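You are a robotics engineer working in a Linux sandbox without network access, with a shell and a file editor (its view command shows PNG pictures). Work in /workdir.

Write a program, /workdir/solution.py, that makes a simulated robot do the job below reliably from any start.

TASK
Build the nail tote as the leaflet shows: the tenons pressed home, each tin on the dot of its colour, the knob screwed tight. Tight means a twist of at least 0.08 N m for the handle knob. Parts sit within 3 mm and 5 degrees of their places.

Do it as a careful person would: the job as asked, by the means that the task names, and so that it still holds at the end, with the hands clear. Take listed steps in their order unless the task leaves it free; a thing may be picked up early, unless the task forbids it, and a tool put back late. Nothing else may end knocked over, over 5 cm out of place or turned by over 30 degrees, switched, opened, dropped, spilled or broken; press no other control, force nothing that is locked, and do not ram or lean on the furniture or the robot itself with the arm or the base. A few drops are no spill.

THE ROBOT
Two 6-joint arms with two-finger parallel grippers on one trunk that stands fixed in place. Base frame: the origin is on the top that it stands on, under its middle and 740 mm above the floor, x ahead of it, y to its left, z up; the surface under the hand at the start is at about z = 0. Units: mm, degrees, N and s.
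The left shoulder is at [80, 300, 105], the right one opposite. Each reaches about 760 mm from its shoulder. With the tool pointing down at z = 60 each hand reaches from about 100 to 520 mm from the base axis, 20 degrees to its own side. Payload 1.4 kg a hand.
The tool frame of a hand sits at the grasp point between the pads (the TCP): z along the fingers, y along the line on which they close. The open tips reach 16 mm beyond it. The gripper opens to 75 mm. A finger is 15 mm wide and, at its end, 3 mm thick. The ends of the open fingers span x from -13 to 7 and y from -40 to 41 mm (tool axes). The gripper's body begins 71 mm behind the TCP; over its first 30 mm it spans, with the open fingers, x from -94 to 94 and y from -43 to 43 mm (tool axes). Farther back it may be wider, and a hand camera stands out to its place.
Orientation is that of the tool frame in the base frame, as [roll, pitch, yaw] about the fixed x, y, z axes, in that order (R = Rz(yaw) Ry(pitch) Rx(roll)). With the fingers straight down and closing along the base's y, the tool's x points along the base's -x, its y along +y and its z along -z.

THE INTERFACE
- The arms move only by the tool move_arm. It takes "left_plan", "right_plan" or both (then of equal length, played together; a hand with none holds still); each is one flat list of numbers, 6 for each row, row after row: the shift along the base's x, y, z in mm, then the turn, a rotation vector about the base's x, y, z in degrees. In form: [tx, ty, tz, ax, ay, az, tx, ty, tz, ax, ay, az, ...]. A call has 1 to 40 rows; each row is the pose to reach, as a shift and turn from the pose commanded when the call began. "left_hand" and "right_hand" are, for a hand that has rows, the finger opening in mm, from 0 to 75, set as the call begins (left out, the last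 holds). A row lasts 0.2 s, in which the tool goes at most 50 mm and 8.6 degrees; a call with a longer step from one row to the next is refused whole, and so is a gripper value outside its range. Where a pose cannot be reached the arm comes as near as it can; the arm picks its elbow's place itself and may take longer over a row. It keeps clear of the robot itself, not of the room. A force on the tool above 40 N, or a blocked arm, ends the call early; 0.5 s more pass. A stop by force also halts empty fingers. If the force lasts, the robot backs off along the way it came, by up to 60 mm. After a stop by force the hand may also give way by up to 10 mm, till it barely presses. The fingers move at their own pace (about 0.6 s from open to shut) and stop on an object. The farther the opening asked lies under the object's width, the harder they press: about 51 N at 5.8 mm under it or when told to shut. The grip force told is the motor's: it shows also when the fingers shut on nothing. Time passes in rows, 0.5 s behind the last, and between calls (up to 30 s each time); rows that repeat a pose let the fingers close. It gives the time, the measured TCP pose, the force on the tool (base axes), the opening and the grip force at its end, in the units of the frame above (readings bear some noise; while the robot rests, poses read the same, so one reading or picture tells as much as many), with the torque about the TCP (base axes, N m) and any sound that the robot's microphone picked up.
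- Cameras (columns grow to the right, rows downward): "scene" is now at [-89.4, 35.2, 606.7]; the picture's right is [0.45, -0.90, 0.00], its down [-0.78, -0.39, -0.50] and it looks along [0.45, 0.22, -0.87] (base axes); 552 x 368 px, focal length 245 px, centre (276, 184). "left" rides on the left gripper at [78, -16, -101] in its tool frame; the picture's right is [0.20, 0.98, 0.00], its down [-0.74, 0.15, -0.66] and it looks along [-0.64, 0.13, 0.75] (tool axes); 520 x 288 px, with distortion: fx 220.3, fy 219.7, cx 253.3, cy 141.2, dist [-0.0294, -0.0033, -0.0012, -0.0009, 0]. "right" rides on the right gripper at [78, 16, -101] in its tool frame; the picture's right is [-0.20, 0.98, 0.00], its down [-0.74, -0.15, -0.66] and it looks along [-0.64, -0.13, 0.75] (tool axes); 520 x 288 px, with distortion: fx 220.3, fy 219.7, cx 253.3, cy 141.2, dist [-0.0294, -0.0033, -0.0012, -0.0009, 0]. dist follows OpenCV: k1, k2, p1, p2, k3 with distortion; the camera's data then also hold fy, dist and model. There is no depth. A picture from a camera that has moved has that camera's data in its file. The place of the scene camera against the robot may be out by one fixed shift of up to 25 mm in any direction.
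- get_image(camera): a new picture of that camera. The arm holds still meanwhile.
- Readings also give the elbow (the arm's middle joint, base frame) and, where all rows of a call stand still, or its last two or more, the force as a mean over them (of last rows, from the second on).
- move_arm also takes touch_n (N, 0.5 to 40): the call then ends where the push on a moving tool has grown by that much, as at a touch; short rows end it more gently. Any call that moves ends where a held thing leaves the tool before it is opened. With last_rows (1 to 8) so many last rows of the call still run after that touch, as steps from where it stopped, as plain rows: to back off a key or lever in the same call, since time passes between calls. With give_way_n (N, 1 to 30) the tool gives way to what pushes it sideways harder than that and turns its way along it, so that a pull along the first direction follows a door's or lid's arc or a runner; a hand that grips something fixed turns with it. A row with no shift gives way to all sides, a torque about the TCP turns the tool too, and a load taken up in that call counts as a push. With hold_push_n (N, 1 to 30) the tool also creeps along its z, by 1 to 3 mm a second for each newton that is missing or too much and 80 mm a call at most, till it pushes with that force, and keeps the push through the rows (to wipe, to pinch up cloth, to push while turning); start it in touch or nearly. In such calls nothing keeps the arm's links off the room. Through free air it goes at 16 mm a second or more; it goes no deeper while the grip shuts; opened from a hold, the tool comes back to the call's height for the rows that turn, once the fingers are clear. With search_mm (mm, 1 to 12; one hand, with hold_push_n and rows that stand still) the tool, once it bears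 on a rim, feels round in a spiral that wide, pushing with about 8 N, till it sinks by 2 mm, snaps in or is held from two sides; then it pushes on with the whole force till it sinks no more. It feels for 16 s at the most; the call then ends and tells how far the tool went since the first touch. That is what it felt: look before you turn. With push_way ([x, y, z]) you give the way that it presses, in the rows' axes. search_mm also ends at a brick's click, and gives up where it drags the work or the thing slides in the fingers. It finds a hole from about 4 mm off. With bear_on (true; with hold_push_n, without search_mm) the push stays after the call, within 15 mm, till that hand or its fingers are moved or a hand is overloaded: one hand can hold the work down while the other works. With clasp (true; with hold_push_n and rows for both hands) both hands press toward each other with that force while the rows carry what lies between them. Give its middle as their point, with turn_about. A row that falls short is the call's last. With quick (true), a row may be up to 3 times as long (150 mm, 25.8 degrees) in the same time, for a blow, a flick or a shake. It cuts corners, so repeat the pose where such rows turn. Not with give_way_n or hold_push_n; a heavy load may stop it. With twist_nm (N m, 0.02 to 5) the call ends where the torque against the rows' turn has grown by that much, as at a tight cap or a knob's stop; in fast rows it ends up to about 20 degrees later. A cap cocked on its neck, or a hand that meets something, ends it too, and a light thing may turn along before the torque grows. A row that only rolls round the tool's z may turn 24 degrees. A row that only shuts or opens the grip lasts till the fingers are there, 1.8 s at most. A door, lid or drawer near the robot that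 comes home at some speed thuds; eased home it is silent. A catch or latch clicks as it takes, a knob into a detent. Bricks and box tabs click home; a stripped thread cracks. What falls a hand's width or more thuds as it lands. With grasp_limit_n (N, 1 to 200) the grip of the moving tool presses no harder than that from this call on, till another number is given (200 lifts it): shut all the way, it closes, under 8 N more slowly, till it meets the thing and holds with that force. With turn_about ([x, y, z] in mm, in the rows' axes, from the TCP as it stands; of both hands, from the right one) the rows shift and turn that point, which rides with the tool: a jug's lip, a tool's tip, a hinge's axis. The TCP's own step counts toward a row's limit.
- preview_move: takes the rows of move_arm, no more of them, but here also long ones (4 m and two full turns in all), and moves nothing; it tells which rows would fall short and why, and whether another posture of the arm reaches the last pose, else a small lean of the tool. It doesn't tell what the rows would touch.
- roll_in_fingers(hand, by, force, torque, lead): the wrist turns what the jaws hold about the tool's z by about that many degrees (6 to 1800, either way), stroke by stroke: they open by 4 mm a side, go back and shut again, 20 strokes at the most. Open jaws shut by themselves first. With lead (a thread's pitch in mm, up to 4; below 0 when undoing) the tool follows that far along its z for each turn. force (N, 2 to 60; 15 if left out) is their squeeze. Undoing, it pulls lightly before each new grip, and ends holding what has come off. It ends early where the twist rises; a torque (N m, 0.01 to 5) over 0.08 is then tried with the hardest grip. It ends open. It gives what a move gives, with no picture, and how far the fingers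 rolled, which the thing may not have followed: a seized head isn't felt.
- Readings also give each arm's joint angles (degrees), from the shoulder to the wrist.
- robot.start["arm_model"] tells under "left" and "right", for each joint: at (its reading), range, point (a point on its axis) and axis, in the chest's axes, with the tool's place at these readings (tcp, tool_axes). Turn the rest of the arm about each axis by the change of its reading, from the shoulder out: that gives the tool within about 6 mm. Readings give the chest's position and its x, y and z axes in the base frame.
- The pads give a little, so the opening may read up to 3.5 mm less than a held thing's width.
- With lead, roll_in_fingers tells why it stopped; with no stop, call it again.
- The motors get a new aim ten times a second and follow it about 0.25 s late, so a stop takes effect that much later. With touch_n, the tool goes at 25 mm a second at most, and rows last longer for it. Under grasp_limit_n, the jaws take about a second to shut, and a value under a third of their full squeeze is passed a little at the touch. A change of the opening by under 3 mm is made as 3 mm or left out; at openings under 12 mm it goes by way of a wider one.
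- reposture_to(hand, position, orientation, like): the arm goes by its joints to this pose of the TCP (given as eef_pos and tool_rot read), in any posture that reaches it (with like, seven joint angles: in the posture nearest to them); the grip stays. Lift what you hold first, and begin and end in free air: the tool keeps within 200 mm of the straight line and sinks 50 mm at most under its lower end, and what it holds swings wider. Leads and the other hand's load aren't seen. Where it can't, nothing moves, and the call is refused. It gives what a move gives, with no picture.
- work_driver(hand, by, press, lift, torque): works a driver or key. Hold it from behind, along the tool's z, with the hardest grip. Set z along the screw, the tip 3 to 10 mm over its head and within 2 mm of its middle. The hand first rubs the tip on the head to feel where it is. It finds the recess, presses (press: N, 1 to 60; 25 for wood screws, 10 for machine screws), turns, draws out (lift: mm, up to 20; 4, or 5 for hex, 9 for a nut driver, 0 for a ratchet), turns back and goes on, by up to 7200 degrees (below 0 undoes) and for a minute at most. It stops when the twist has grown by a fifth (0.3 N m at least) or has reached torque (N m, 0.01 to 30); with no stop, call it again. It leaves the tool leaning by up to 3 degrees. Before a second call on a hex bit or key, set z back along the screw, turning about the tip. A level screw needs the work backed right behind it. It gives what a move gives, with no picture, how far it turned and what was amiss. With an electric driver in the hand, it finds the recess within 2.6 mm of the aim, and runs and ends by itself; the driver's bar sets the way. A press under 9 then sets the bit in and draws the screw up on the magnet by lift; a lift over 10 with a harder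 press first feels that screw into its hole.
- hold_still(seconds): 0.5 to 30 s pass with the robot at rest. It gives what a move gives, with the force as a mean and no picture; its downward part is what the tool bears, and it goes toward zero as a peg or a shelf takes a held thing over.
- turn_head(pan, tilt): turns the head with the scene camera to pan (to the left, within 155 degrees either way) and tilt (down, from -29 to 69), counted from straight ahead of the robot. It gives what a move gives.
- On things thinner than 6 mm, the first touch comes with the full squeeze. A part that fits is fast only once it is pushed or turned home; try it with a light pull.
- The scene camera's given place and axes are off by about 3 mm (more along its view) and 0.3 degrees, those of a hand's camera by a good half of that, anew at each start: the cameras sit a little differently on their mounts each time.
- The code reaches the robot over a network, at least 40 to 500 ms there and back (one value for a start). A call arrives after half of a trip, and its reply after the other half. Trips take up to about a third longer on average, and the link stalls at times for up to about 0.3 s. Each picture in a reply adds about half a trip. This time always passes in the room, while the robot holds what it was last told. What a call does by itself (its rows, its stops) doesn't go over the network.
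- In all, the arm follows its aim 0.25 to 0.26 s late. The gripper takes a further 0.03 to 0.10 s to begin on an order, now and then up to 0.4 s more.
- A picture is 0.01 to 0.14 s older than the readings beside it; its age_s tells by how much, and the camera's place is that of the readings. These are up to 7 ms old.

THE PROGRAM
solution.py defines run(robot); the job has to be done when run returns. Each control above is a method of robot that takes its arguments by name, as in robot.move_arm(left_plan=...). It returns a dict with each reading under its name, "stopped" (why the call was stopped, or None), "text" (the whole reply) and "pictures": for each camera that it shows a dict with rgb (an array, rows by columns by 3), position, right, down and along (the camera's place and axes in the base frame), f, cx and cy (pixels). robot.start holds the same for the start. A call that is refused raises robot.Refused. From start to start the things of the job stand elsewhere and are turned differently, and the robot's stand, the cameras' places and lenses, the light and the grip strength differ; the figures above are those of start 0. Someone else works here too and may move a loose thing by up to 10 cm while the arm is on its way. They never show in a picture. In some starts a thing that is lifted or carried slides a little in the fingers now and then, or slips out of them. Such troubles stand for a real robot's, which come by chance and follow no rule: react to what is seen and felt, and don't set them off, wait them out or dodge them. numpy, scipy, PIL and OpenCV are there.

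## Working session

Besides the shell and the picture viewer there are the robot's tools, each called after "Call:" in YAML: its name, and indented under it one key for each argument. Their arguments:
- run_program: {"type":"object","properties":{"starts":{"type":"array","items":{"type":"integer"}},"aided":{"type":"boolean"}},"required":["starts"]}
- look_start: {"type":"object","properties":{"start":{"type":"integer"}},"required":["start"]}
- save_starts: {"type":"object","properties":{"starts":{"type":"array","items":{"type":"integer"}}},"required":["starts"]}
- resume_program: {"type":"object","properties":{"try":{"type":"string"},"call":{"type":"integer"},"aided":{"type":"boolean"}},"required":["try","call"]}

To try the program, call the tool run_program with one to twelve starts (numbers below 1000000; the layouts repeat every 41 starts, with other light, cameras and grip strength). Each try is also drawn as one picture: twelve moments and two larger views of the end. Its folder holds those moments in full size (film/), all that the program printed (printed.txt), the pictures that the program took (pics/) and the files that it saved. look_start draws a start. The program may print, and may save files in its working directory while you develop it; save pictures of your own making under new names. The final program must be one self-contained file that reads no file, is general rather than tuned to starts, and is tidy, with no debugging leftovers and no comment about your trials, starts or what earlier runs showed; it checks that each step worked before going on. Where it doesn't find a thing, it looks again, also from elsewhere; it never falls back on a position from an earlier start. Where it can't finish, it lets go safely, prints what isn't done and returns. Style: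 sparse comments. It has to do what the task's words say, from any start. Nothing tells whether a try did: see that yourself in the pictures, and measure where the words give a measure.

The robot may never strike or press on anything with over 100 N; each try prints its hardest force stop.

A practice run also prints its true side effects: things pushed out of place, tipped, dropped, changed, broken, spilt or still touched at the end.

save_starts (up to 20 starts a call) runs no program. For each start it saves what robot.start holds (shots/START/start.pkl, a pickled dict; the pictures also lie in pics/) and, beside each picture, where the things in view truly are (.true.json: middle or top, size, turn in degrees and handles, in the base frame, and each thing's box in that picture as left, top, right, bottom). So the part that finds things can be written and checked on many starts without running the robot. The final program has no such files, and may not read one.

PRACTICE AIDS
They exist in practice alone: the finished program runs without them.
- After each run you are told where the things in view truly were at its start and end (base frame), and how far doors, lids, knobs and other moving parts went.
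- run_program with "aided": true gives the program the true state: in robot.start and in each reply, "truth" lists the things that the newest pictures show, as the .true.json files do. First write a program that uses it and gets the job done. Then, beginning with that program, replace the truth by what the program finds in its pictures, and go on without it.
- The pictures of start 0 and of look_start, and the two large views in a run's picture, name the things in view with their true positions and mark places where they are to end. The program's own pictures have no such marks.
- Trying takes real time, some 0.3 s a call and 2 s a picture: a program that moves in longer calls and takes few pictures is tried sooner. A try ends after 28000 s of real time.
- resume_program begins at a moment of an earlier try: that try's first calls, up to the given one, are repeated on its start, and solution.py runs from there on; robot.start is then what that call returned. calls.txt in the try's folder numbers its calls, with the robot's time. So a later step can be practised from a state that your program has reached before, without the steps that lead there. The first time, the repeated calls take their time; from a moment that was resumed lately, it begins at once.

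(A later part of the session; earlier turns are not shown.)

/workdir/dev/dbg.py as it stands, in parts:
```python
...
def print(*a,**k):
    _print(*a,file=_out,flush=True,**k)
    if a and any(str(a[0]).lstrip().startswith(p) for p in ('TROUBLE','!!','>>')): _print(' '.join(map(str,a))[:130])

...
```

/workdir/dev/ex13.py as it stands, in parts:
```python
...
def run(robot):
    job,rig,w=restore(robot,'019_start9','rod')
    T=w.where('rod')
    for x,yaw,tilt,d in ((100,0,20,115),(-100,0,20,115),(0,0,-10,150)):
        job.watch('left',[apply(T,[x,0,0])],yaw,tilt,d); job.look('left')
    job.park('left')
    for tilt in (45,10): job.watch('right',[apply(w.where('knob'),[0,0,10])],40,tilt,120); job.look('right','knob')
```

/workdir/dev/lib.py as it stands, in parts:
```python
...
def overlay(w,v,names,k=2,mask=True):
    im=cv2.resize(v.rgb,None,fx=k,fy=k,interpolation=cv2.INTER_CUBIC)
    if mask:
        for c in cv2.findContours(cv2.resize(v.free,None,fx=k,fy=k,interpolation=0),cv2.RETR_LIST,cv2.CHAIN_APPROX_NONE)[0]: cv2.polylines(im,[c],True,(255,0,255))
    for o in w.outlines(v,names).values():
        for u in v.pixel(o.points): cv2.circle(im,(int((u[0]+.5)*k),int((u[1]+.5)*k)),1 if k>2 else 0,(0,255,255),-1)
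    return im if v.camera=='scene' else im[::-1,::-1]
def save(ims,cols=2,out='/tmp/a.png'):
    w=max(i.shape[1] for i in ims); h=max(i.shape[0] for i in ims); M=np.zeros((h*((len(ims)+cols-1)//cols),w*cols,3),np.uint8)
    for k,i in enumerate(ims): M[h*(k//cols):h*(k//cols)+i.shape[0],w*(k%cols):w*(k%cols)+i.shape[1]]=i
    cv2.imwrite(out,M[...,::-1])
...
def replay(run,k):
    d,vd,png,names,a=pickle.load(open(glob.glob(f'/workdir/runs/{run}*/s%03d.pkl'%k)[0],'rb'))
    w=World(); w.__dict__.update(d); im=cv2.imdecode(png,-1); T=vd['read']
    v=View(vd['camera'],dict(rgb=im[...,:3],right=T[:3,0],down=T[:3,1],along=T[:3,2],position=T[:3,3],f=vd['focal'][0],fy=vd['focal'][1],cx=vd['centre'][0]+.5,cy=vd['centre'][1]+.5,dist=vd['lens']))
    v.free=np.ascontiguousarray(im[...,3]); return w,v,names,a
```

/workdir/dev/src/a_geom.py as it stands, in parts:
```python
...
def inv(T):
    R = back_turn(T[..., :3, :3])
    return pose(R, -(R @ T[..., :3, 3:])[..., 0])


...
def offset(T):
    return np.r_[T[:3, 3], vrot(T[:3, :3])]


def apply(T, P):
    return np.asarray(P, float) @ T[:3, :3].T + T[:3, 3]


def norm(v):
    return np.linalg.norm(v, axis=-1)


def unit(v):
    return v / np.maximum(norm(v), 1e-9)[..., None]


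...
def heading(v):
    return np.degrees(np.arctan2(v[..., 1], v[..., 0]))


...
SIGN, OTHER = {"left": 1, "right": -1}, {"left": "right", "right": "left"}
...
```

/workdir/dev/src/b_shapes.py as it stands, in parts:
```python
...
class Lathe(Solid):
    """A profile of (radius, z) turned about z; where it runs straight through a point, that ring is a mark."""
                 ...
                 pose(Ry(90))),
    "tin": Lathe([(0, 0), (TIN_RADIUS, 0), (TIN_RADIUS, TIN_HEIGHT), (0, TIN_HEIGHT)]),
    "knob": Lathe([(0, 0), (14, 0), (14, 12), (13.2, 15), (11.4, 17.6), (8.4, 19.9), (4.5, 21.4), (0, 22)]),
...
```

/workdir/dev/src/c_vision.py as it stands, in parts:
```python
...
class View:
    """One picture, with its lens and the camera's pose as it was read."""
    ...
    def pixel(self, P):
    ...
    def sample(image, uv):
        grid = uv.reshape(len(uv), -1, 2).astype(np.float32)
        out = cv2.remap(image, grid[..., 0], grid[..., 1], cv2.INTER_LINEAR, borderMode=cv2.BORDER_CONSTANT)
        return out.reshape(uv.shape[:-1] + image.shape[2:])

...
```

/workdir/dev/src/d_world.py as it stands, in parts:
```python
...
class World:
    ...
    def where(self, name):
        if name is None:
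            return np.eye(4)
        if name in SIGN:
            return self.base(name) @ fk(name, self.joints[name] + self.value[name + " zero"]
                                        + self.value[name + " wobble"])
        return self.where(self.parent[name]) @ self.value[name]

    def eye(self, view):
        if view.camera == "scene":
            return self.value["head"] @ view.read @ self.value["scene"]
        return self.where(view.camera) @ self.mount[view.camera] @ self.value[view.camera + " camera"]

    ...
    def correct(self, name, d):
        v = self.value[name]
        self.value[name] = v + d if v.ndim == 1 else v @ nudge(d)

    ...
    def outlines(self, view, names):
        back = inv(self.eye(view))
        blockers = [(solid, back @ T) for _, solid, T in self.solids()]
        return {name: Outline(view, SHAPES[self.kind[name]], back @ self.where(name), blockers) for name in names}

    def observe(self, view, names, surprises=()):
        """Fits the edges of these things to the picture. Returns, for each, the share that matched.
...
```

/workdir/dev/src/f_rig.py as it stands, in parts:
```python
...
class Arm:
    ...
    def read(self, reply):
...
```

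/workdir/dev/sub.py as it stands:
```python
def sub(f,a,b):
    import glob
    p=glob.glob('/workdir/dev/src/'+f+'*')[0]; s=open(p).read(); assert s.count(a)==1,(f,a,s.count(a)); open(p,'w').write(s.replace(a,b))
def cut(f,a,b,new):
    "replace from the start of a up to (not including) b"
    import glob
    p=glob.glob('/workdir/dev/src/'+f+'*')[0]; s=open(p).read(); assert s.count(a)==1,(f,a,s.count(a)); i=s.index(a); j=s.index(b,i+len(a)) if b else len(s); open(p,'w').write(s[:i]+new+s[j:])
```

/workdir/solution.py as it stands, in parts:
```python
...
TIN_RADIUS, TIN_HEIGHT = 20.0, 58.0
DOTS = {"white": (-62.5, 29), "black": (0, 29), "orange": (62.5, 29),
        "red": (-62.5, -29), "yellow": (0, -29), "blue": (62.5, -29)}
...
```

View /tmp/a.png

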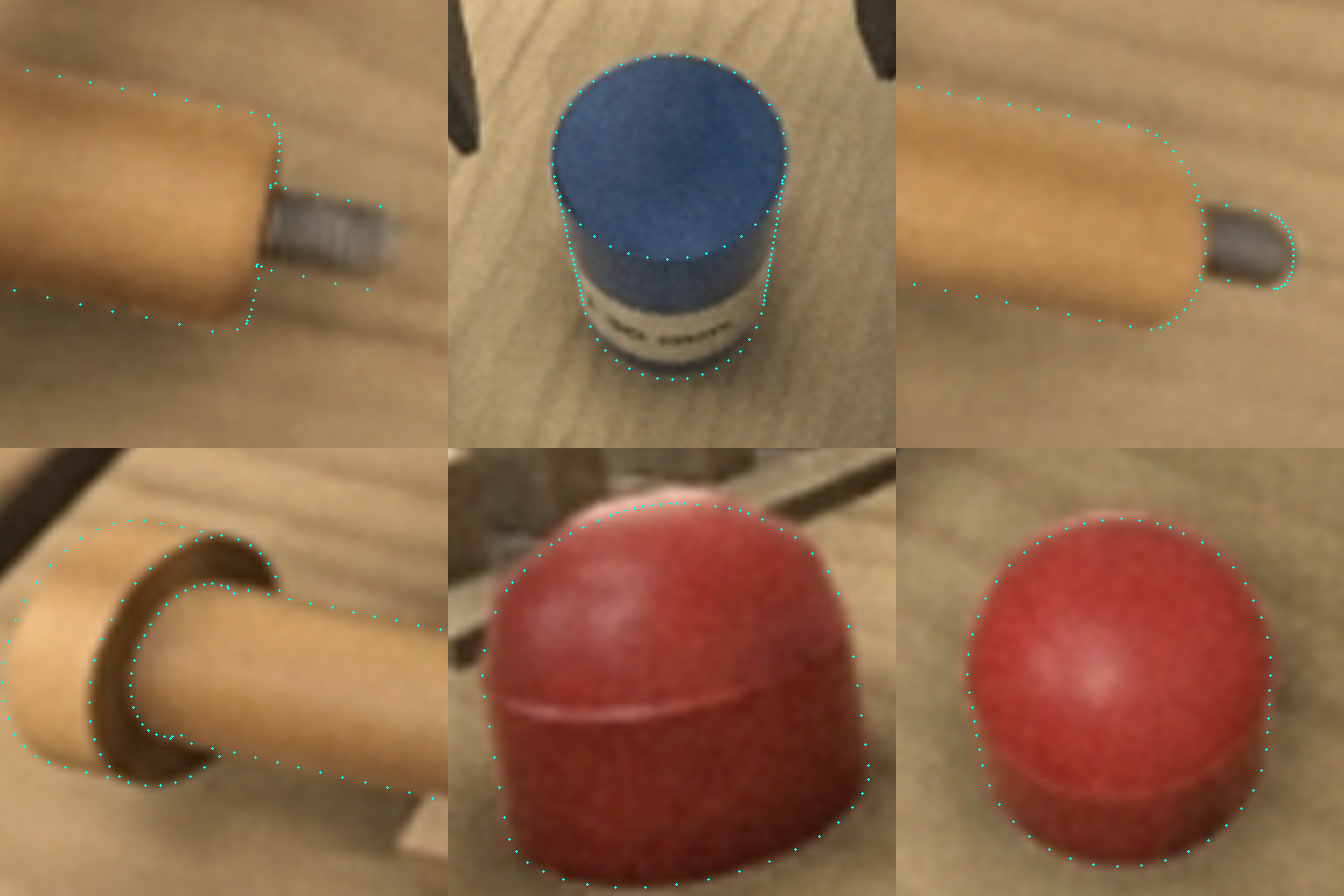

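```bash
cd /workdir/dev; cat > b1.py <<'E'
from lib import *
import lib,copy,sys
np.seterr(all='ignore')
# label edges on tins
zs=np.arange(2,56,.5); acc=np.zeros(len(zs))
for k in (97,98,103,104,109,115,116,123,124,128,129):
    w,v,names,a=replay('019_start9',k); w.observe(v,names,*a)
    n=[m for m in names if m in DOTS and w.parent[m] is None]
    if not n: continue
    T=w.where(n[0]); e=w.eye(v); h=heading(apply(inv(T),e[:3,3]))
    P=np.array([[[20*np.cos(np.radians(h+d)),20*np.sin(np.radians(h+d)),z] for z in zs] for d in range(-50,51,10)])
    c=v.sample(v.image,v.pixel(apply(inv(e)@T,P))).mean(0); g=norm(np.gradient(c,axis=0)); 
    print(k,n,zs[np.argmax(g*(zs<18))],zs[np.argmax(g*(zs>22))])
E
python3 b1.py
cat > bench.py <<'E'
from lib import *
import lib,copy,sys
cv2.setNumThreads(1)
if len(sys.argv)>1: exec(open(sys.argv[1]).read(),lib.__dict__)
rng=np.random.default_rng(0); bad=0; tot=0; errs=[]; covers=[]; t0=time.time(); fails=[]
for run,ks in (('019_start9',range(19,134,4)),('019_start25',range(19,97,4)),('018_start4',range(19,57,3)),('019_start20',range(19,25)),('020',range(1,4))):
    for k in ks:
        w,v,names,a=replay(run,k); P0=w.P.copy(); r=w.observe(v,names,*a)
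        if not r: fails.append((run[-2:],k)); continue
        covers.append(np.mean(list(r.values()))); ref=w.outlines(v,list(r)); back={n:inv(inv(w.eye(v))@w.where(n)) for n in r}
        val=dict(w.value); ev,U=np.linalg.eigh(P0); L=U*np.sqrt(np.maximum(ev,0))
        for _ in range(3):
            w.value=dict(val); w.P=P0.copy(); d=2.2*L@np.random.default_rng(k*7+_).normal(size=len(ev))
            for n,i in w.index.items(): w.correct(n,d[i])
            w.observe(v,names,*a); worst=0
            for n,o in ref.items():
                if o.weight.sum()>15:
                    uv=v.pixel(o.points); nr=unit(v.pixel(o.ahead)-uv)[:,::-1]*[-1,1]
                    e=((v.pixel(apply(inv(w.eye(v))@w.where(n)@back[n],o.points))-uv)*nr).sum(1); worst=max(worst,np.sqrt(np.average(e*e,weights=o.weight)))
            errs.append(worst)
errs=np.array(errs); print(sys.argv[1:],len(errs),'>0.7: %.3f >1.5: %.3f >3: %.3f med %.2f cover %.2f'%((errs>.7).mean(),(errs>1.5).mean(),(errs>3).mean(),np.median(errs),np.mean(covers)),fails,'%.0fs'%(time.time()-t0))
E
cat > /tmp/v1.py <<'E'
_i=View.__init__
def init(self,c,p):
    _i(self,c,p)
    l=np.log(self.image+25)*130
    self.image=(l@np.array([[.577,.707*2,.408*2],[.577,-.707*2,.408*2],[.577,0,-.816*2]])).astype(np.float32)
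View.__init__=init
E
export OMP_NUM_THREADS=1 OPENBLAS_NUM_THREADS=1; python3 bench.py & python3 bench.py /tmp/v1.py; wait
```

```text
97 ['white'] 3.5 55.5
98 ['white'] 2.0 55.5
103 ['black'] 8.5 33.5
104 ['black'] 9.0 33.5
109 ['orange'] 8.5 33.5
115 ['red'] 2.0 28.0
116 ['red'] 5.5 55.5
123 ['yellow'] 11.0 35.5
124 ['yellow'] 11.0 35.0
128 ['blue'] 10.5 35.0
129 ['blue'] 11.0 34.5
[] 207 >0.7: 0.396 >1.5: 0.242 >3: 0.150 med 0.47 cover 0.59 [('t9', 19), ('20', 2)] 118s
['/tmp/v1.py'] 213 >0.7: 0.465 >1.5: 0.282 >3: 0.169 med 0.57 cover 0.60 [] 128s
```

```bash
cd /workdir/dev; python3 - <<'E'
from sub import *
sub('b_','"tin": Lathe([(0, 0), (TIN_RADIUS, 0), (TIN_RADIUS, TIN_HEIGHT), (0, TIN_HEIGHT)]),','"tin": Lathe([(0, 0), *((TIN_RADIUS, z) for z in (0, 10, 34.5, TIN_HEIGHT)), (0, TIN_HEIGHT)]),')
s=open('bench.py').read()
s=s.replace("d=2.2*L","d=2*L").replace("worst=0\n","se=sw=0\n").replace("worst=max(worst,np.sqrt(np.average(e*e,weights=o.weight)))","se+=abs(e)@o.weight; sw+=o.weight.sum()").replace("errs.append(worst)","errs.append(se/max(sw,1))\n            if errs[-1]>1.5: fails.append('%s:%d(%.0f)'%(run[-2:],k,errs[-1]))")
open('bench.py','w').write(s)
E
export OMP_NUM_THREADS=1 OPENBLAS_NUM_THREADS=1; python3 bench.py & python3 bench.py /tmp/v1.py; wait
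```

```text
['/tmp/v1.py'] 210 >0.7: 0.167 >1.5: 0.100 >3: 0.038 med 0.14 cover 0.60 [('t9', 19), 't9:23(2)', 't9:23(2)', 't9:31(3)', 't9:31(3)', 't9:35(4)', 't9:63(2)', 't9:63(2)', '25:19(15)', '25:39(2)', 't4:19(12)', 't4:19(34)', 't4:19(3)', 't4:25(2)', 't4:28(2)', 't4:46(2)', '20:19(26)', '20:19(23)', '20:20(2)', '20:21(3)', '20:21(2)', '20:21(46)'] 120s
[] 210 >0.7: 0.152 >1.5: 0.105 >3: 0.048 med 0.12 cover 0.59 ['t9:19(4)', 't9:19(3)', 't9:23(2)', 't9:23(2)', 't9:31(3)', 't9:31(3)', 't9:35(4)', 't9:63(2)', 't9:63(2)', '25:19(4)', '25:19(15)', '25:39(2)', '25:59(3)', 't4:19(12)', 't4:19(34)', 't4:19(2)', 't4:25(4)', 't4:46(3)', '20:19(26)', '20:19(23)', '20:20(2)', '20:21(46)', ('20', 2)] 128s
```

```bash
cd /workdir/dev; grep "see \(19\|2[0-3]\) " ../runs/019_start9/log.txt | cut -c1-170; cat > z2.py <<'E'
from lib import *
ims=[]
for k in (19,20):
    w,v,names,a=replay('019_start9',k); ims.append(overlay(w,v,names,2,False).copy()); print(w.observe(v,names,*a)); ims.append(overlay(w,v,names,2,False).copy())
save([cv2.resize(i,None,fx=.75,fy=.75,interpolation=cv2.INTER_AREA) for i in ims])
for run,k in (('019_start9',133),('019_start25',96),('019_start0',88),('018_start4',56)):
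    w,v,names,a=replay(run,k); print(run,'head',offset(w.value['head'])[:3],'scene',offset(w.value['scene']))
    for s in SIGN: print('  ',s,offset(w.value[s+' base']),w.value[s+' zero'],offset(w.value[s+' camera']))
E
python3 z2.py | cut -c1-200
```

```text
  see 19 l 
  see 20 l 
  see 21 r floor 0.81 long 0.92 side1 0.91 side2 0.69 cross1 0.66 cross2 0.75 end1 0.61 end2 0.53 rod 0.25
  see 22 r floor 0.84 long 0.87 side1 0.95 side2 0.80 cross1 0.66 cross2 0.81 end1 0.63 rod 0.48
  see 23 r floor 0.74 long 0.78 side1 0.87 cross1 0.76 cross2 0.81 end1 0.68 end2 0.51 red 0.50
{'floor': np.float64(0.5179238612991613), 'long': np.float64(0.5739093851275094), 'side 1': np.float64(0.5143092051890421), 'side 2': np.float64(0.3458178345977411), 'cross 1': np.float64(0.3007575122
{}
019_start9 head [-6.7   0.14 12.75] scene [-0.11  0.08 -1.96 -0.06 -0.42  0.12]
   left [-29.19 -12.34   0.57  -0.05  -0.86  -0.17] [ 0.41  0.32 -0.42 -4.02  1.34 -3.07] [-0.73 -1.6  -2.63 -0.03 -0.07 -0.13]
   right [ -5.25 -11.32  -2.11   0.03  -0.88  -0.1 ] [-0.27  0.23  0.13  1.5  -1.06 -1.69] [-1.95 -0.04  1.36  0.05 -0.09  0.02]
019_start25 head [-5.31  4.64  7.18] scene [-0.6   0.51 -2.22  0.02  0.4   0.51]
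   left [-25.37  -4.8   -0.95   0.13  -0.49   0.01] [-0.   -0.04 -0.76 -4.98 -2.55 -1.03] [-1.2   0.82 -2.25 -0.1  -0.02 -0.14]
   right [-0.33 -7.5   1.91  0.43 -1.29 -0.21] [-0.56  0.84  0.91  1.59  0.11 -0.12] [ 0.57 -2.35 -2.    0.12  0.09  0.05]
019_start0 head [-5.37  2.08  8.25] scene [-0.22 -0.02 -1.2   0.1  -0.03  0.  ]
   left [-8.6  -0.77 -1.03  0.18 -0.76  0.15] [-0.36 -0.03 -0.31 -2.2  -0.98 -0.37] [ 1.1  -0.59  1.73 -0.03 -0.05  0.08]
   right [-8.97 -2.89 -0.8   0.1  -1.23 -0.09] [-0.25  0.64 -0.4  -2.69 -1.44 -0.61] [-0.81  0.36  2.4   0.08  0.09  0.03]
018_start4 head [-5.37 -6.41 15.01] scene [ 0.12 -0.21 -1.65 -0.15 -0.7   0.38]
   left [-4.02  7.   -1.5   0.1  -1.04 -0.12] [ 0.31  0.34 -0.33 -2.14  1.19 -2.3 ] [ 0.44  2.68 -3.22 -0.08  0.01  0.05]
   right [ 9.59  8.69 -1.24 -0.31 -0.77 -0.11] [-0.3   0.25 -0.11  1.2  -0.65 -1.82] [-0.64 -1.99  3.41  0.    0.18 -0.06]
```

View /tmp/a.png

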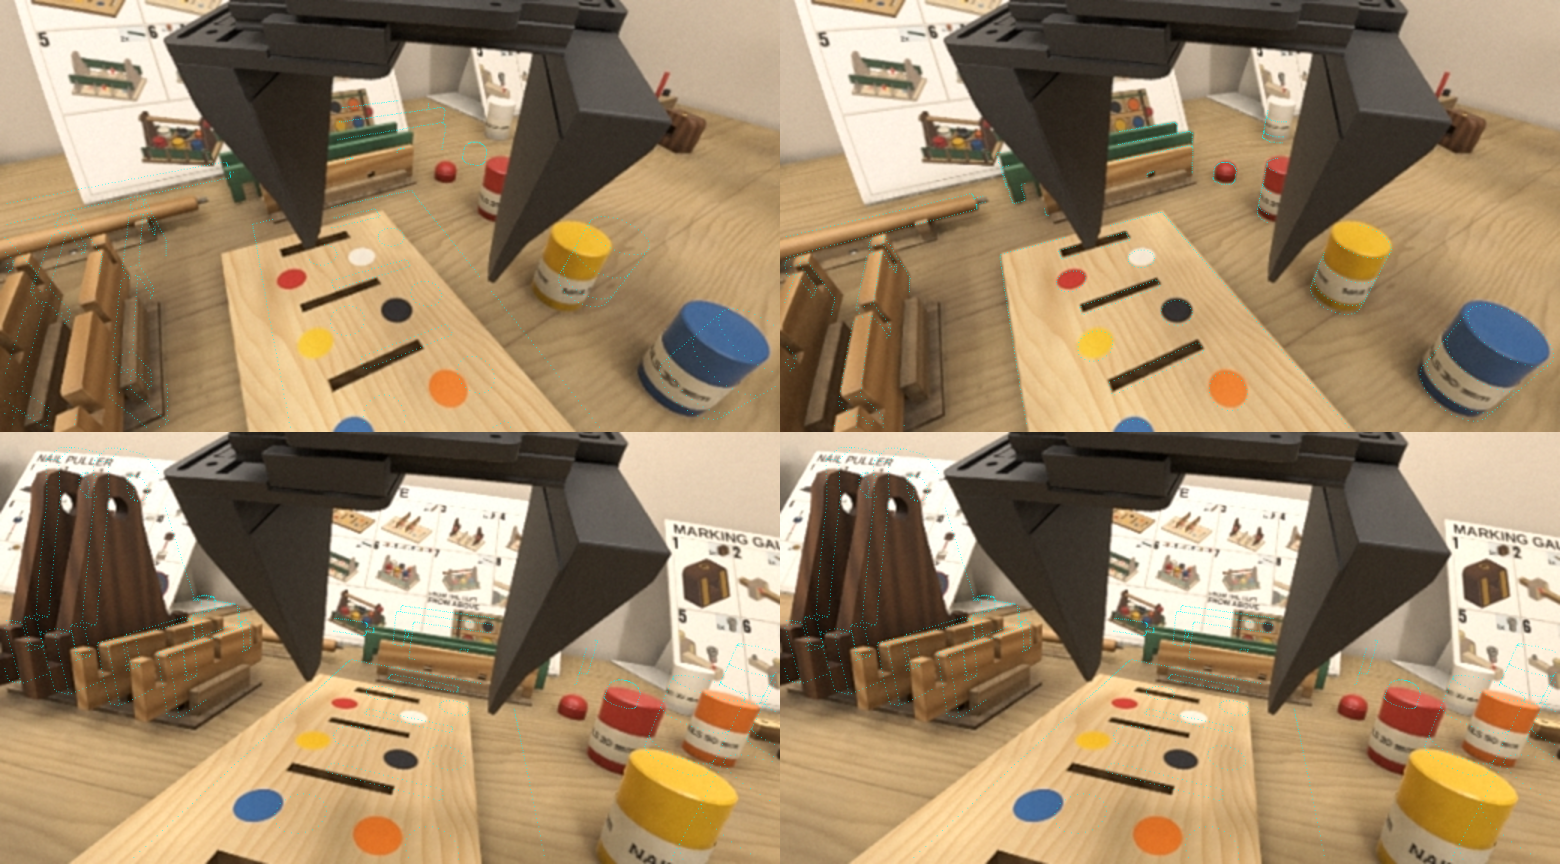

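```bash
cd /workdir/dev; ls; wc -l src/*.py
```

```text
b1.py
base0.py
bench.py
build.sh
cad1.py
cad2.py
cad3.py
cad4.py
cad5.py
dbg.py
ex1.py
ex10.py
ex11.py
ex12.py
ex13.py
ex2.py
ex3.py
ex4.py
ex5.py
ex6.py
ex7.py
ex8.py
ex9.py
fake.py
finger.pkl
k1.py
k2.pkl
k2.py
k3.py
k4.py
k5.py
k6.py
k7.py
k8.py
k9.py
kin.py
lib.py
log.pkl
m1.py
m2.py
m3.py
mont.py
plot.py
rep.sh
src
stair.pkl
sub.py
t1.py
vis0.py
z1.py
z2.py
  177 src/a_geom.py
  148 src/b_shapes.py
  123 src/c_vision.py
  234 src/d_world.py
  136 src/e_room.py
  224 src/f_rig.py
  109 src/g_find.py
  232 src/h_hands.py
  198 src/i_job.py
    0 src/k_run.py
 1581 total
```

```bash
cd /workdir/dev; cat src/a_geom.py src/b_shapes.py
```

```text
"""Builds the nail tote: floor, cross dividers, ends, long divider, sides, tins, rod, knob.

Lengths are in mm, angles in degrees, poses are 4 x 4 matrices in the base frame.
"""
import itertools

import cv2
import numpy as np


# ---------------------------------------------------------------- geometry

UP = np.array([0.0, 0.0, 1.0])


def rotv(v):
    return cv2.Rodrigues(np.radians(np.asarray(v, float)))[0]


def vrot(R):
    v = np.array([R[2, 1] - R[1, 2], R[0, 2] - R[2, 0], R[1, 0] - R[0, 1]]) / 2
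    s, c = np.linalg.norm(v), (np.trace(R) - 1) / 2
    if s < 1e-6:
        return np.degrees(v if c > 0 else cv2.Rodrigues(R)[0].ravel())
    return np.degrees(v * np.arctan2(s, c) / s)


def about(axis, angle):
    a, i, j = np.radians(angle), (axis + 1) % 3, (axis + 2) % 3
    R = np.zeros(np.shape(a) + (3, 3))
    R[..., axis, axis] = 1
    R[..., i, i] = R[..., j, j] = np.cos(a)
    R[..., j, i] = np.sin(a)
    R[..., i, j] = -R[..., j, i]
    return R


def Rx(a):
    return about(0, a)


def Ry(a):
    return about(1, a)


def Rz(a):
    return about(2, a)


def pose(R=np.eye(3), p=(0, 0, 0)):
    T = np.zeros(R.shape[:-2] + (4, 4))
    T[..., :3, :3], T[..., :3, 3], T[..., 3, 3] = R, p, 1
    return T


def shift(x, y, z):
    return pose(p=(x, y, z))


def back_turn(R):
    return np.swapaxes(R, -1, -2)


def inv(T):
    R = back_turn(T[..., :3, :3])
    return pose(R, -(R @ T[..., :3, 3:])[..., 0])


def nudge(v):
    return pose(rotv(v[3:]), v[:3])


def offset(T):
    return np.r_[T[:3, 3], vrot(T[:3, :3])]


def apply(T, P):
    return np.asarray(P, float) @ T[:3, :3].T + T[:3, 3]


def norm(v):
    return np.linalg.norm(v, axis=-1)


def unit(v):
    return v / np.maximum(norm(v), 1e-9)[..., None]


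def wrap(a, period=360):
    return (a + period / 2) % period - period / 2


def heading(v):
    return np.degrees(np.arctan2(v[..., 1], v[..., 0]))


def blend(A, B, t):
    turn = rotv(t * vrot(B[:3, :3] @ A[:3, :3].T))
    return pose(turn @ A[:3, :3], A[:3, 3] + t * (B[:3, 3] - A[:3, 3]))


def down(yaw=0.0, tilt=0.0):
    """Fingers down, the camera looking toward yaw; tilt swings the fingers that way."""
    return Rz(yaw) @ Ry(-tilt) @ np.diag([-1.0, 1.0, -1.0])


# ---------------------------------------------------------------- arm kinematics

SIGN, OTHER = {"left": 1, "right": -1}, {"left": "right", "right": "left"}
UPPER_ARM, FOREARM, FOREARM_BEND, WRIST = 264.0, 252.2, 13.78, 74.0
HAND = np.array([44.0, 0.0, 165.7])
LIMITS = np.array([[-148, 173], [-88, 118], [24, 175], [-88, 88], [2, 178], [-118, 118]], float)


def arm_base(side):
    return np.array([60.0, 300.0 * SIGN[side], 105.0])


def links(side, q):
    """The tool's pose, and the places of shoulder, elbow and both wrist joints."""
    s, q = SIGN[side], np.moveaxis(q, -1, 0)
    A = Rz(-s * q[0])
    shoulder = arm_base(side) + A[..., 0] * 20
    elbow = shoulder + (A @ Ry(q[1]))[..., 2] * UPPER_ARM
    wrist = elbow + (A @ Ry(q[1] + q[2] - FOREARM_BEND))[..., 2] * FOREARM
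    B = A @ Ry(q[1] + q[2] + q[3])
    knuckle = wrist + B[..., 2] * WRIST
    R = B @ Rx(-s * (q[4] - 90)) @ Rz(-s * q[5])
    return pose(R, knuckle + R @ HAND), (shoulder, elbow, wrist, knuckle)


def fk(side, q):
    return links(side, q)[0]


def ik(side, T):
    """Joint angles for a tool pose; the elbow comes out straight where the pose is too far."""
    s, R = SIGN[side], T[..., :3, :3]
    w = T[..., :3, 3] - R @ HAND - arm_base(side)
    swing = heading(w)
    R = Rz(-swing) @ R
    pitch = (heading(R[..., ::-2, 2]) + 60) % 360 - 60
    bend = np.degrees(np.arcsin(np.clip(-R[..., 1, 2], -1, 1)))
    u = np.stack([w[..., 2], norm(w[..., :2]) - 20], -1) - Ry(pitch)[..., ::-2, 2] * WRIST
    e = np.arccos(np.clip((norm(u) ** 2 - UPPER_ARM ** 2 - FOREARM ** 2) / (2 * UPPER_ARM * FOREARM), -1, 1))
    q1 = heading(u) - np.degrees(np.arctan2(FOREARM * np.sin(e), UPPER_ARM + FOREARM * np.cos(e)))
    q2 = np.degrees(e) + FOREARM_BEND
    roll = heading((Rx(-bend) @ Ry(-pitch) @ R)[..., 0])
    return np.stack([-s * swing, q1, q2, pitch - q1 - q2, 90 - s * bend, -s * roll], -1)


def slack(q):
    """Degrees left to the nearest joint limit; a nearly straight elbow counts for less."""
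    return np.minimum((q - LIMITS[:, 0]) * [1, 1, 0.4, 1, 1, 1], LIMITS[:, 1] - q).min(-1)


def jacobian(side, q):
    """Shift (mm) and turn (degrees) of the TCP, in base axes, for each degree of each joint."""
    T, (shoulder, elbow, wrist, knuckle) = links(side, q)
    s = SIGN[side]
    B = Rz(-s * q[0]) @ Ry(q[1] + q[2] + q[3])
    axes = np.array([[0, 0, -s], B[:, 1], B[:, 1], B[:, 1], -s * B[:, 0], -s * T[:3, 2]])
    points = np.array([arm_base(side), shoulder, elbow, wrist, knuckle, knuckle])
    return np.vstack([np.radians(np.cross(axes, T[:3, 3] - points)).T, axes.T])


def sag(side, q):
    """How far the links bend under their own weight, joint by joint."""
    T, (shoulder, elbow, wrist, knuckle) = links(side, q)
    B = Rz(-SIGN[side] * q[0]) @ Ry(q[1] + q[2] + q[3])
    at = np.array([(shoulder + elbow) / 2, (elbow + wrist) / 2, (wrist + knuckle) / 2, knuckle + 60 * T[:3, 2]])
    weight = np.array([13.0, 10.0, 4.4, 10.0])
    joints = zip((shoulder, elbow, wrist, knuckle), (B[:, 1],) * 3 + (-SIGN[side] * B[:, 0],))
    torque = [weight[k:] @ (at[k:] - p) @ [a[1], -a[0], 0] / 1000 for k, (p, a) in enumerate(joints)]
    return np.r_[0, np.array([0.04, 0.05, 0.14, 0.12]) * torque, 0]


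# ---------------------------------------------------------------- the parts

class Solid:
    """A body made from a flat outline, in its own frame, with points along its edges.

    An edge of kind 0 shows only as a silhouette, 1 is a crease, 2 a flat mark. The faces that meet there have
    the normals n1, n2 and reach as far as w1, w2.
    """

    def __init__(self, frame, box, loops, edges):
        self.frame, self.back, self.box = frame, inv(frame), np.array(box, float)
        self.corner = np.min(loops[0], 0) - 20
        mask = np.zeros(np.ceil((np.max(loops[0], 0) + 20 - self.corner) * 2).astype(int)[::-1], np.uint8)
        for k, loop in enumerate(loops):
            cv2.fillPoly(mask, [np.round((loop - self.corner) * 32).astype(np.int32)], int(k == 0), shift=4)
        self.field = (cv2.distanceTransform(1 - mask, cv2.DIST_L2, 5) - cv2.distanceTransform(mask, cv2.DIST_L2, 5)) / 2
        rows = []
        for a, b, *faces, kind in edges:
            length = norm(b - a)
            n = max(1, round(length / 2.5))
            rows += [np.r_[a + (b - a) * (k + 0.5) / n, unit(b - a), np.ravel(faces), kind, length / n] for k in range(n)]
        rows = np.array(rows)
        self.points, self.kind, self.step = apply(frame, rows[:, :3]), rows[:, 18], rows[:, 19]
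        self.way, self.n1, self.n2, self.w1, self.w2 = (rows[:, k:k + 3] @ frame[:3, :3].T for k in range(3, 18, 3))
        self.corners = apply(frame, list(itertools.product(*self.box.T)))
        ticks = (np.linspace(a, b, int((b - a) / 18) + 2) for a, b in self.box.T)
        grid = apply(frame, list(itertools.product(*ticks)))
        self.bulk = np.r_[grid[self.distance(grid) < 1], self.points[::len(self.points) // 43 + 1]]

    def flat_distance(self, P):
        cell = (P - self.corner) * 2
        inside = np.clip(cell, 0, np.array(self.field.shape[::-1]) - 1)
        index = np.round(inside).astype(int)
        return self.field[index[..., 1], index[..., 0]] + 0.4 * norm(cell - inside)

    def hides(self, eye, P):
        """Which of the points the body hides from the eye."""
        ray, out = unit(P - eye), np.zeros(len(P), bool)
        way = ray @ self.frame[:3, :3]
        t = (self.box[:, None] - apply(self.back, eye)) / np.where(abs(way) < 1e-9, 1e-9, way)
        t0, t1 = np.maximum(t.min(0).max(1), 0), np.minimum(t.max(0).min(1), norm(P - eye) - 1)
        i = np.flatnonzero(t0 < t1)
        if len(i):
            t = t0[i, None] + (t1 - t0)[i, None] * np.linspace(0.03, 0.97, 14)
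            out[i] = (self.distance(eye + ray[i, None] * t[..., None]) < -1).any(1)
        return out


class Prism(Solid):
    """An outline drawn out along z."""

    def __init__(self, outline, low, high, frame=np.eye(4), holes=(), marks=()):
        loops, edges = [np.array(outline, float), *(hole[::-1] for hole in holes)], []
        for loop in loops:
            for a, b, c in self.runs(loop):
                n1, n2 = np.cross(unit(b - a), UP), np.cross(unit(c - b), UP)
                edges += [(a + z * UP, b + z * UP, n1, s * UP, s * (low - high) * UP, -15 * n1, 1)
                          for z, s in ((low, -1), (high, 1))]
                edges.append((b + low * UP, b + high * UP, n1, n2, a - b, c - b, n1 @ n2 < 0.8))
        edges += [(a + high * UP, b + high * UP, UP, UP, UP, UP, 2) for loop in marks for a, b, _ in self.runs(loop)]
        super().__init__(frame, [[*loops[0].min(0), low], [*loops[0].max(0), high]], loops, edges)

    @staticmethod
    def runs(loop):
        loop = np.c_[loop, np.zeros(len(loop))]
        return zip(loop, np.roll(loop, -1, 0), np.roll(loop, -2, 0))

    def distance(self, P):
        P = apply(self.back, P)
        flat, tall = self.flat_distance(P[..., :2]), np.maximum(self.box[0, 2] - P[..., 2], P[..., 2] - self.box[1, 2])
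        return np.where((flat > 0) & (tall > 0), np.hypot(flat, tall), np.maximum(flat, tall))


class Lathe(Solid):
    """A profile of (radius, z) turned about z; where it runs straight through a point, that ring is a mark."""

    def __init__(self, profile, frame=np.eye(4)):
        profile, edges = np.array(profile, float), []
        line = np.insert(profile, 1, 0, 1)
        before, after = Rz(-4.5), Rz(4.5)
        for a, b, c in zip(line, line[1:], line[2:]):
            n1, n2 = np.cross([0, 1, 0], unit(b - a)), np.cross([0, 1, 0], unit(c - b))
            kind = 2 if n1 @ n2 > 0.999 else n1 @ n2 < 0.6
            facet = [(before @ b, after @ b, n1, n2, a - b, c - b, kind)]
            facet += [(after @ b, after @ c, n2, after @ after @ n2, UP, UP, 0)] * int(c[0] > 0)
            edges += [(*(np.array(edge[:6]) @ R), edge[6]) for edge in facet for R in Rz(np.arange(0, 360, 9))]
        (radius, high), low = profile.max(0), profile[:, 1].min()
        super().__init__(frame, [[-radius, -radius, low], [radius, radius, high]],
                         [np.r_[profile, profile[::-1] * [-1, 1]]], edges)

    def distance(self, P):
        P = apply(self.back, P)
        return self.flat_distance(np.stack([norm(P[..., :2]), P[..., 2]], -1))


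def circle(r, x=0.0, y=0.0, n=40):
    a = np.arange(n) * 2 * np.pi / n
    return np.c_[x + r * np.cos(a), y + r * np.sin(a)]


def rectangle(w, h, x=0.0, y=0.0):
    return np.array([[-w, -h], [w, -h], [w, h], [-w, h]]) / 2 + [x, y]


def block(length, width, low, high):
    return Prism(rectangle(length, width), low, high)


def panel(half, thickness, holes=()):
    """An upright board, x along it and z up, from the right half of its outline."""
    outline = list(half) + [(-x, z) for x, z in half[::-1]]
    return Prism(outline, -thickness / 2, thickness / 2, pose(Rx(90)), holes)


def notch(x, width, mouth, way=1):
    a, b = x - way * width / 2, x + way * width / 2
    return [(a, mouth), (a, 20), (b, 20), (b, mouth)]


# The tote's own frame lies in the middle of the floor's top face, with x toward the knob.
FLOOR_TOP, CROSS_X, END_X, SIDE_Y, ROD_Z = 14.0, 31.0, 96.0, 58.0, 130.0
TIN_RADIUS, TIN_HEIGHT = 20.0, 58.0
DOTS = {"white": (-62.5, 29), "black": (0, 29), "orange": (62.5, 29),
        "red": (-62.5, -29), "yellow": (0, -29), "blue": (62.5, -29)}
SLOTS = [rectangle(width, 60, s * x) for x, width in ((CROSS_X, 8), (END_X, 12)) for s in (-1, 1)]
FOOT = [(30, -12), (30, 0), (72, 0), (72, 40)] + notch(SIDE_Y, 8.8, 40, -1)
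SHAPES = {
    "floor": Prism(rectangle(235.5, 149.5), -FLOOR_TOP, 0, marks=[circle(11, *at, n=24) for at in DOTS.values()] + SLOTS),
    "cross": panel(FOOT + [(4.3, 40), (4.3, 20)], 8),
    "end": panel(FOOT + [(46, 40), (23, 120), (20, 144), (9, 154)], 12, [circle(8.5, 0, ROD_Z, 24)]),
    "long": panel(notch(CROSS_X, 8.8, 0) + [(89, 0), (89, 40)], 8),
    "side": panel(notch(CROSS_X, 8.8, 0) + notch(END_X, 12.8, 0) + [(115, 0), (115, 40)], 8),
    "rod": Lathe([(0, -113), (13, -113), (13, -103), (8, -103), (8, 102), (7, 103), (3, 103), (3, 112.5), (0, 113)],
                 pose(Ry(90))),
    "tin": Lathe([(0, 0), *((TIN_RADIUS, z) for z in (0, 10, 34.5, TIN_HEIGHT)), (0, TIN_HEIGHT)]),
    "knob": Lathe([(0, 0), (14, 0), (14, 12), (13.2, 15), (11.4, 17.6), (8.4, 19.9), (4.5, 21.4), (0, 22)]),
}

# The racks and the leaflet stand together, in a frame at the middle of the long divider's rack.
RACKED = {"long": pose(Rz(-90), [0, 0, 4]), "side 1": pose(Rz(-90), [40, 0, 4]), "side 2": pose(Rz(-90), [80, 0, 4]),
          "cross 1": shift(-125, 207, 16), "cross 2": shift(-125, 249, 16), "end 1": shift(-125, 291, 16),
          "end 2": shift(-125, 333, 16), "rod": pose(Rz(-90), [24, 250, 22])}
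FIXTURES = [("rails", block(122, 160, 0, 20), shift(40, 0, 0)), ("rails", block(100, 170, 0, 20), shift(-125, 270, 0)),
            ("cradle", block(36, 150, 0, 13), shift(24, 250, 0)),
            ("other kit", block(40, 230, 0, 30), shift(10, -450, 0)),
            ("other kit", block(260, 300, 0, 50), shift(-10, -660, 0))]
FIXTURES += [("board", block(40, width, 0, 320), pose(Ry(22), [134, y, -8]))
             for y, width in ((15, 430), (-565, 440), (600, 440))]
```

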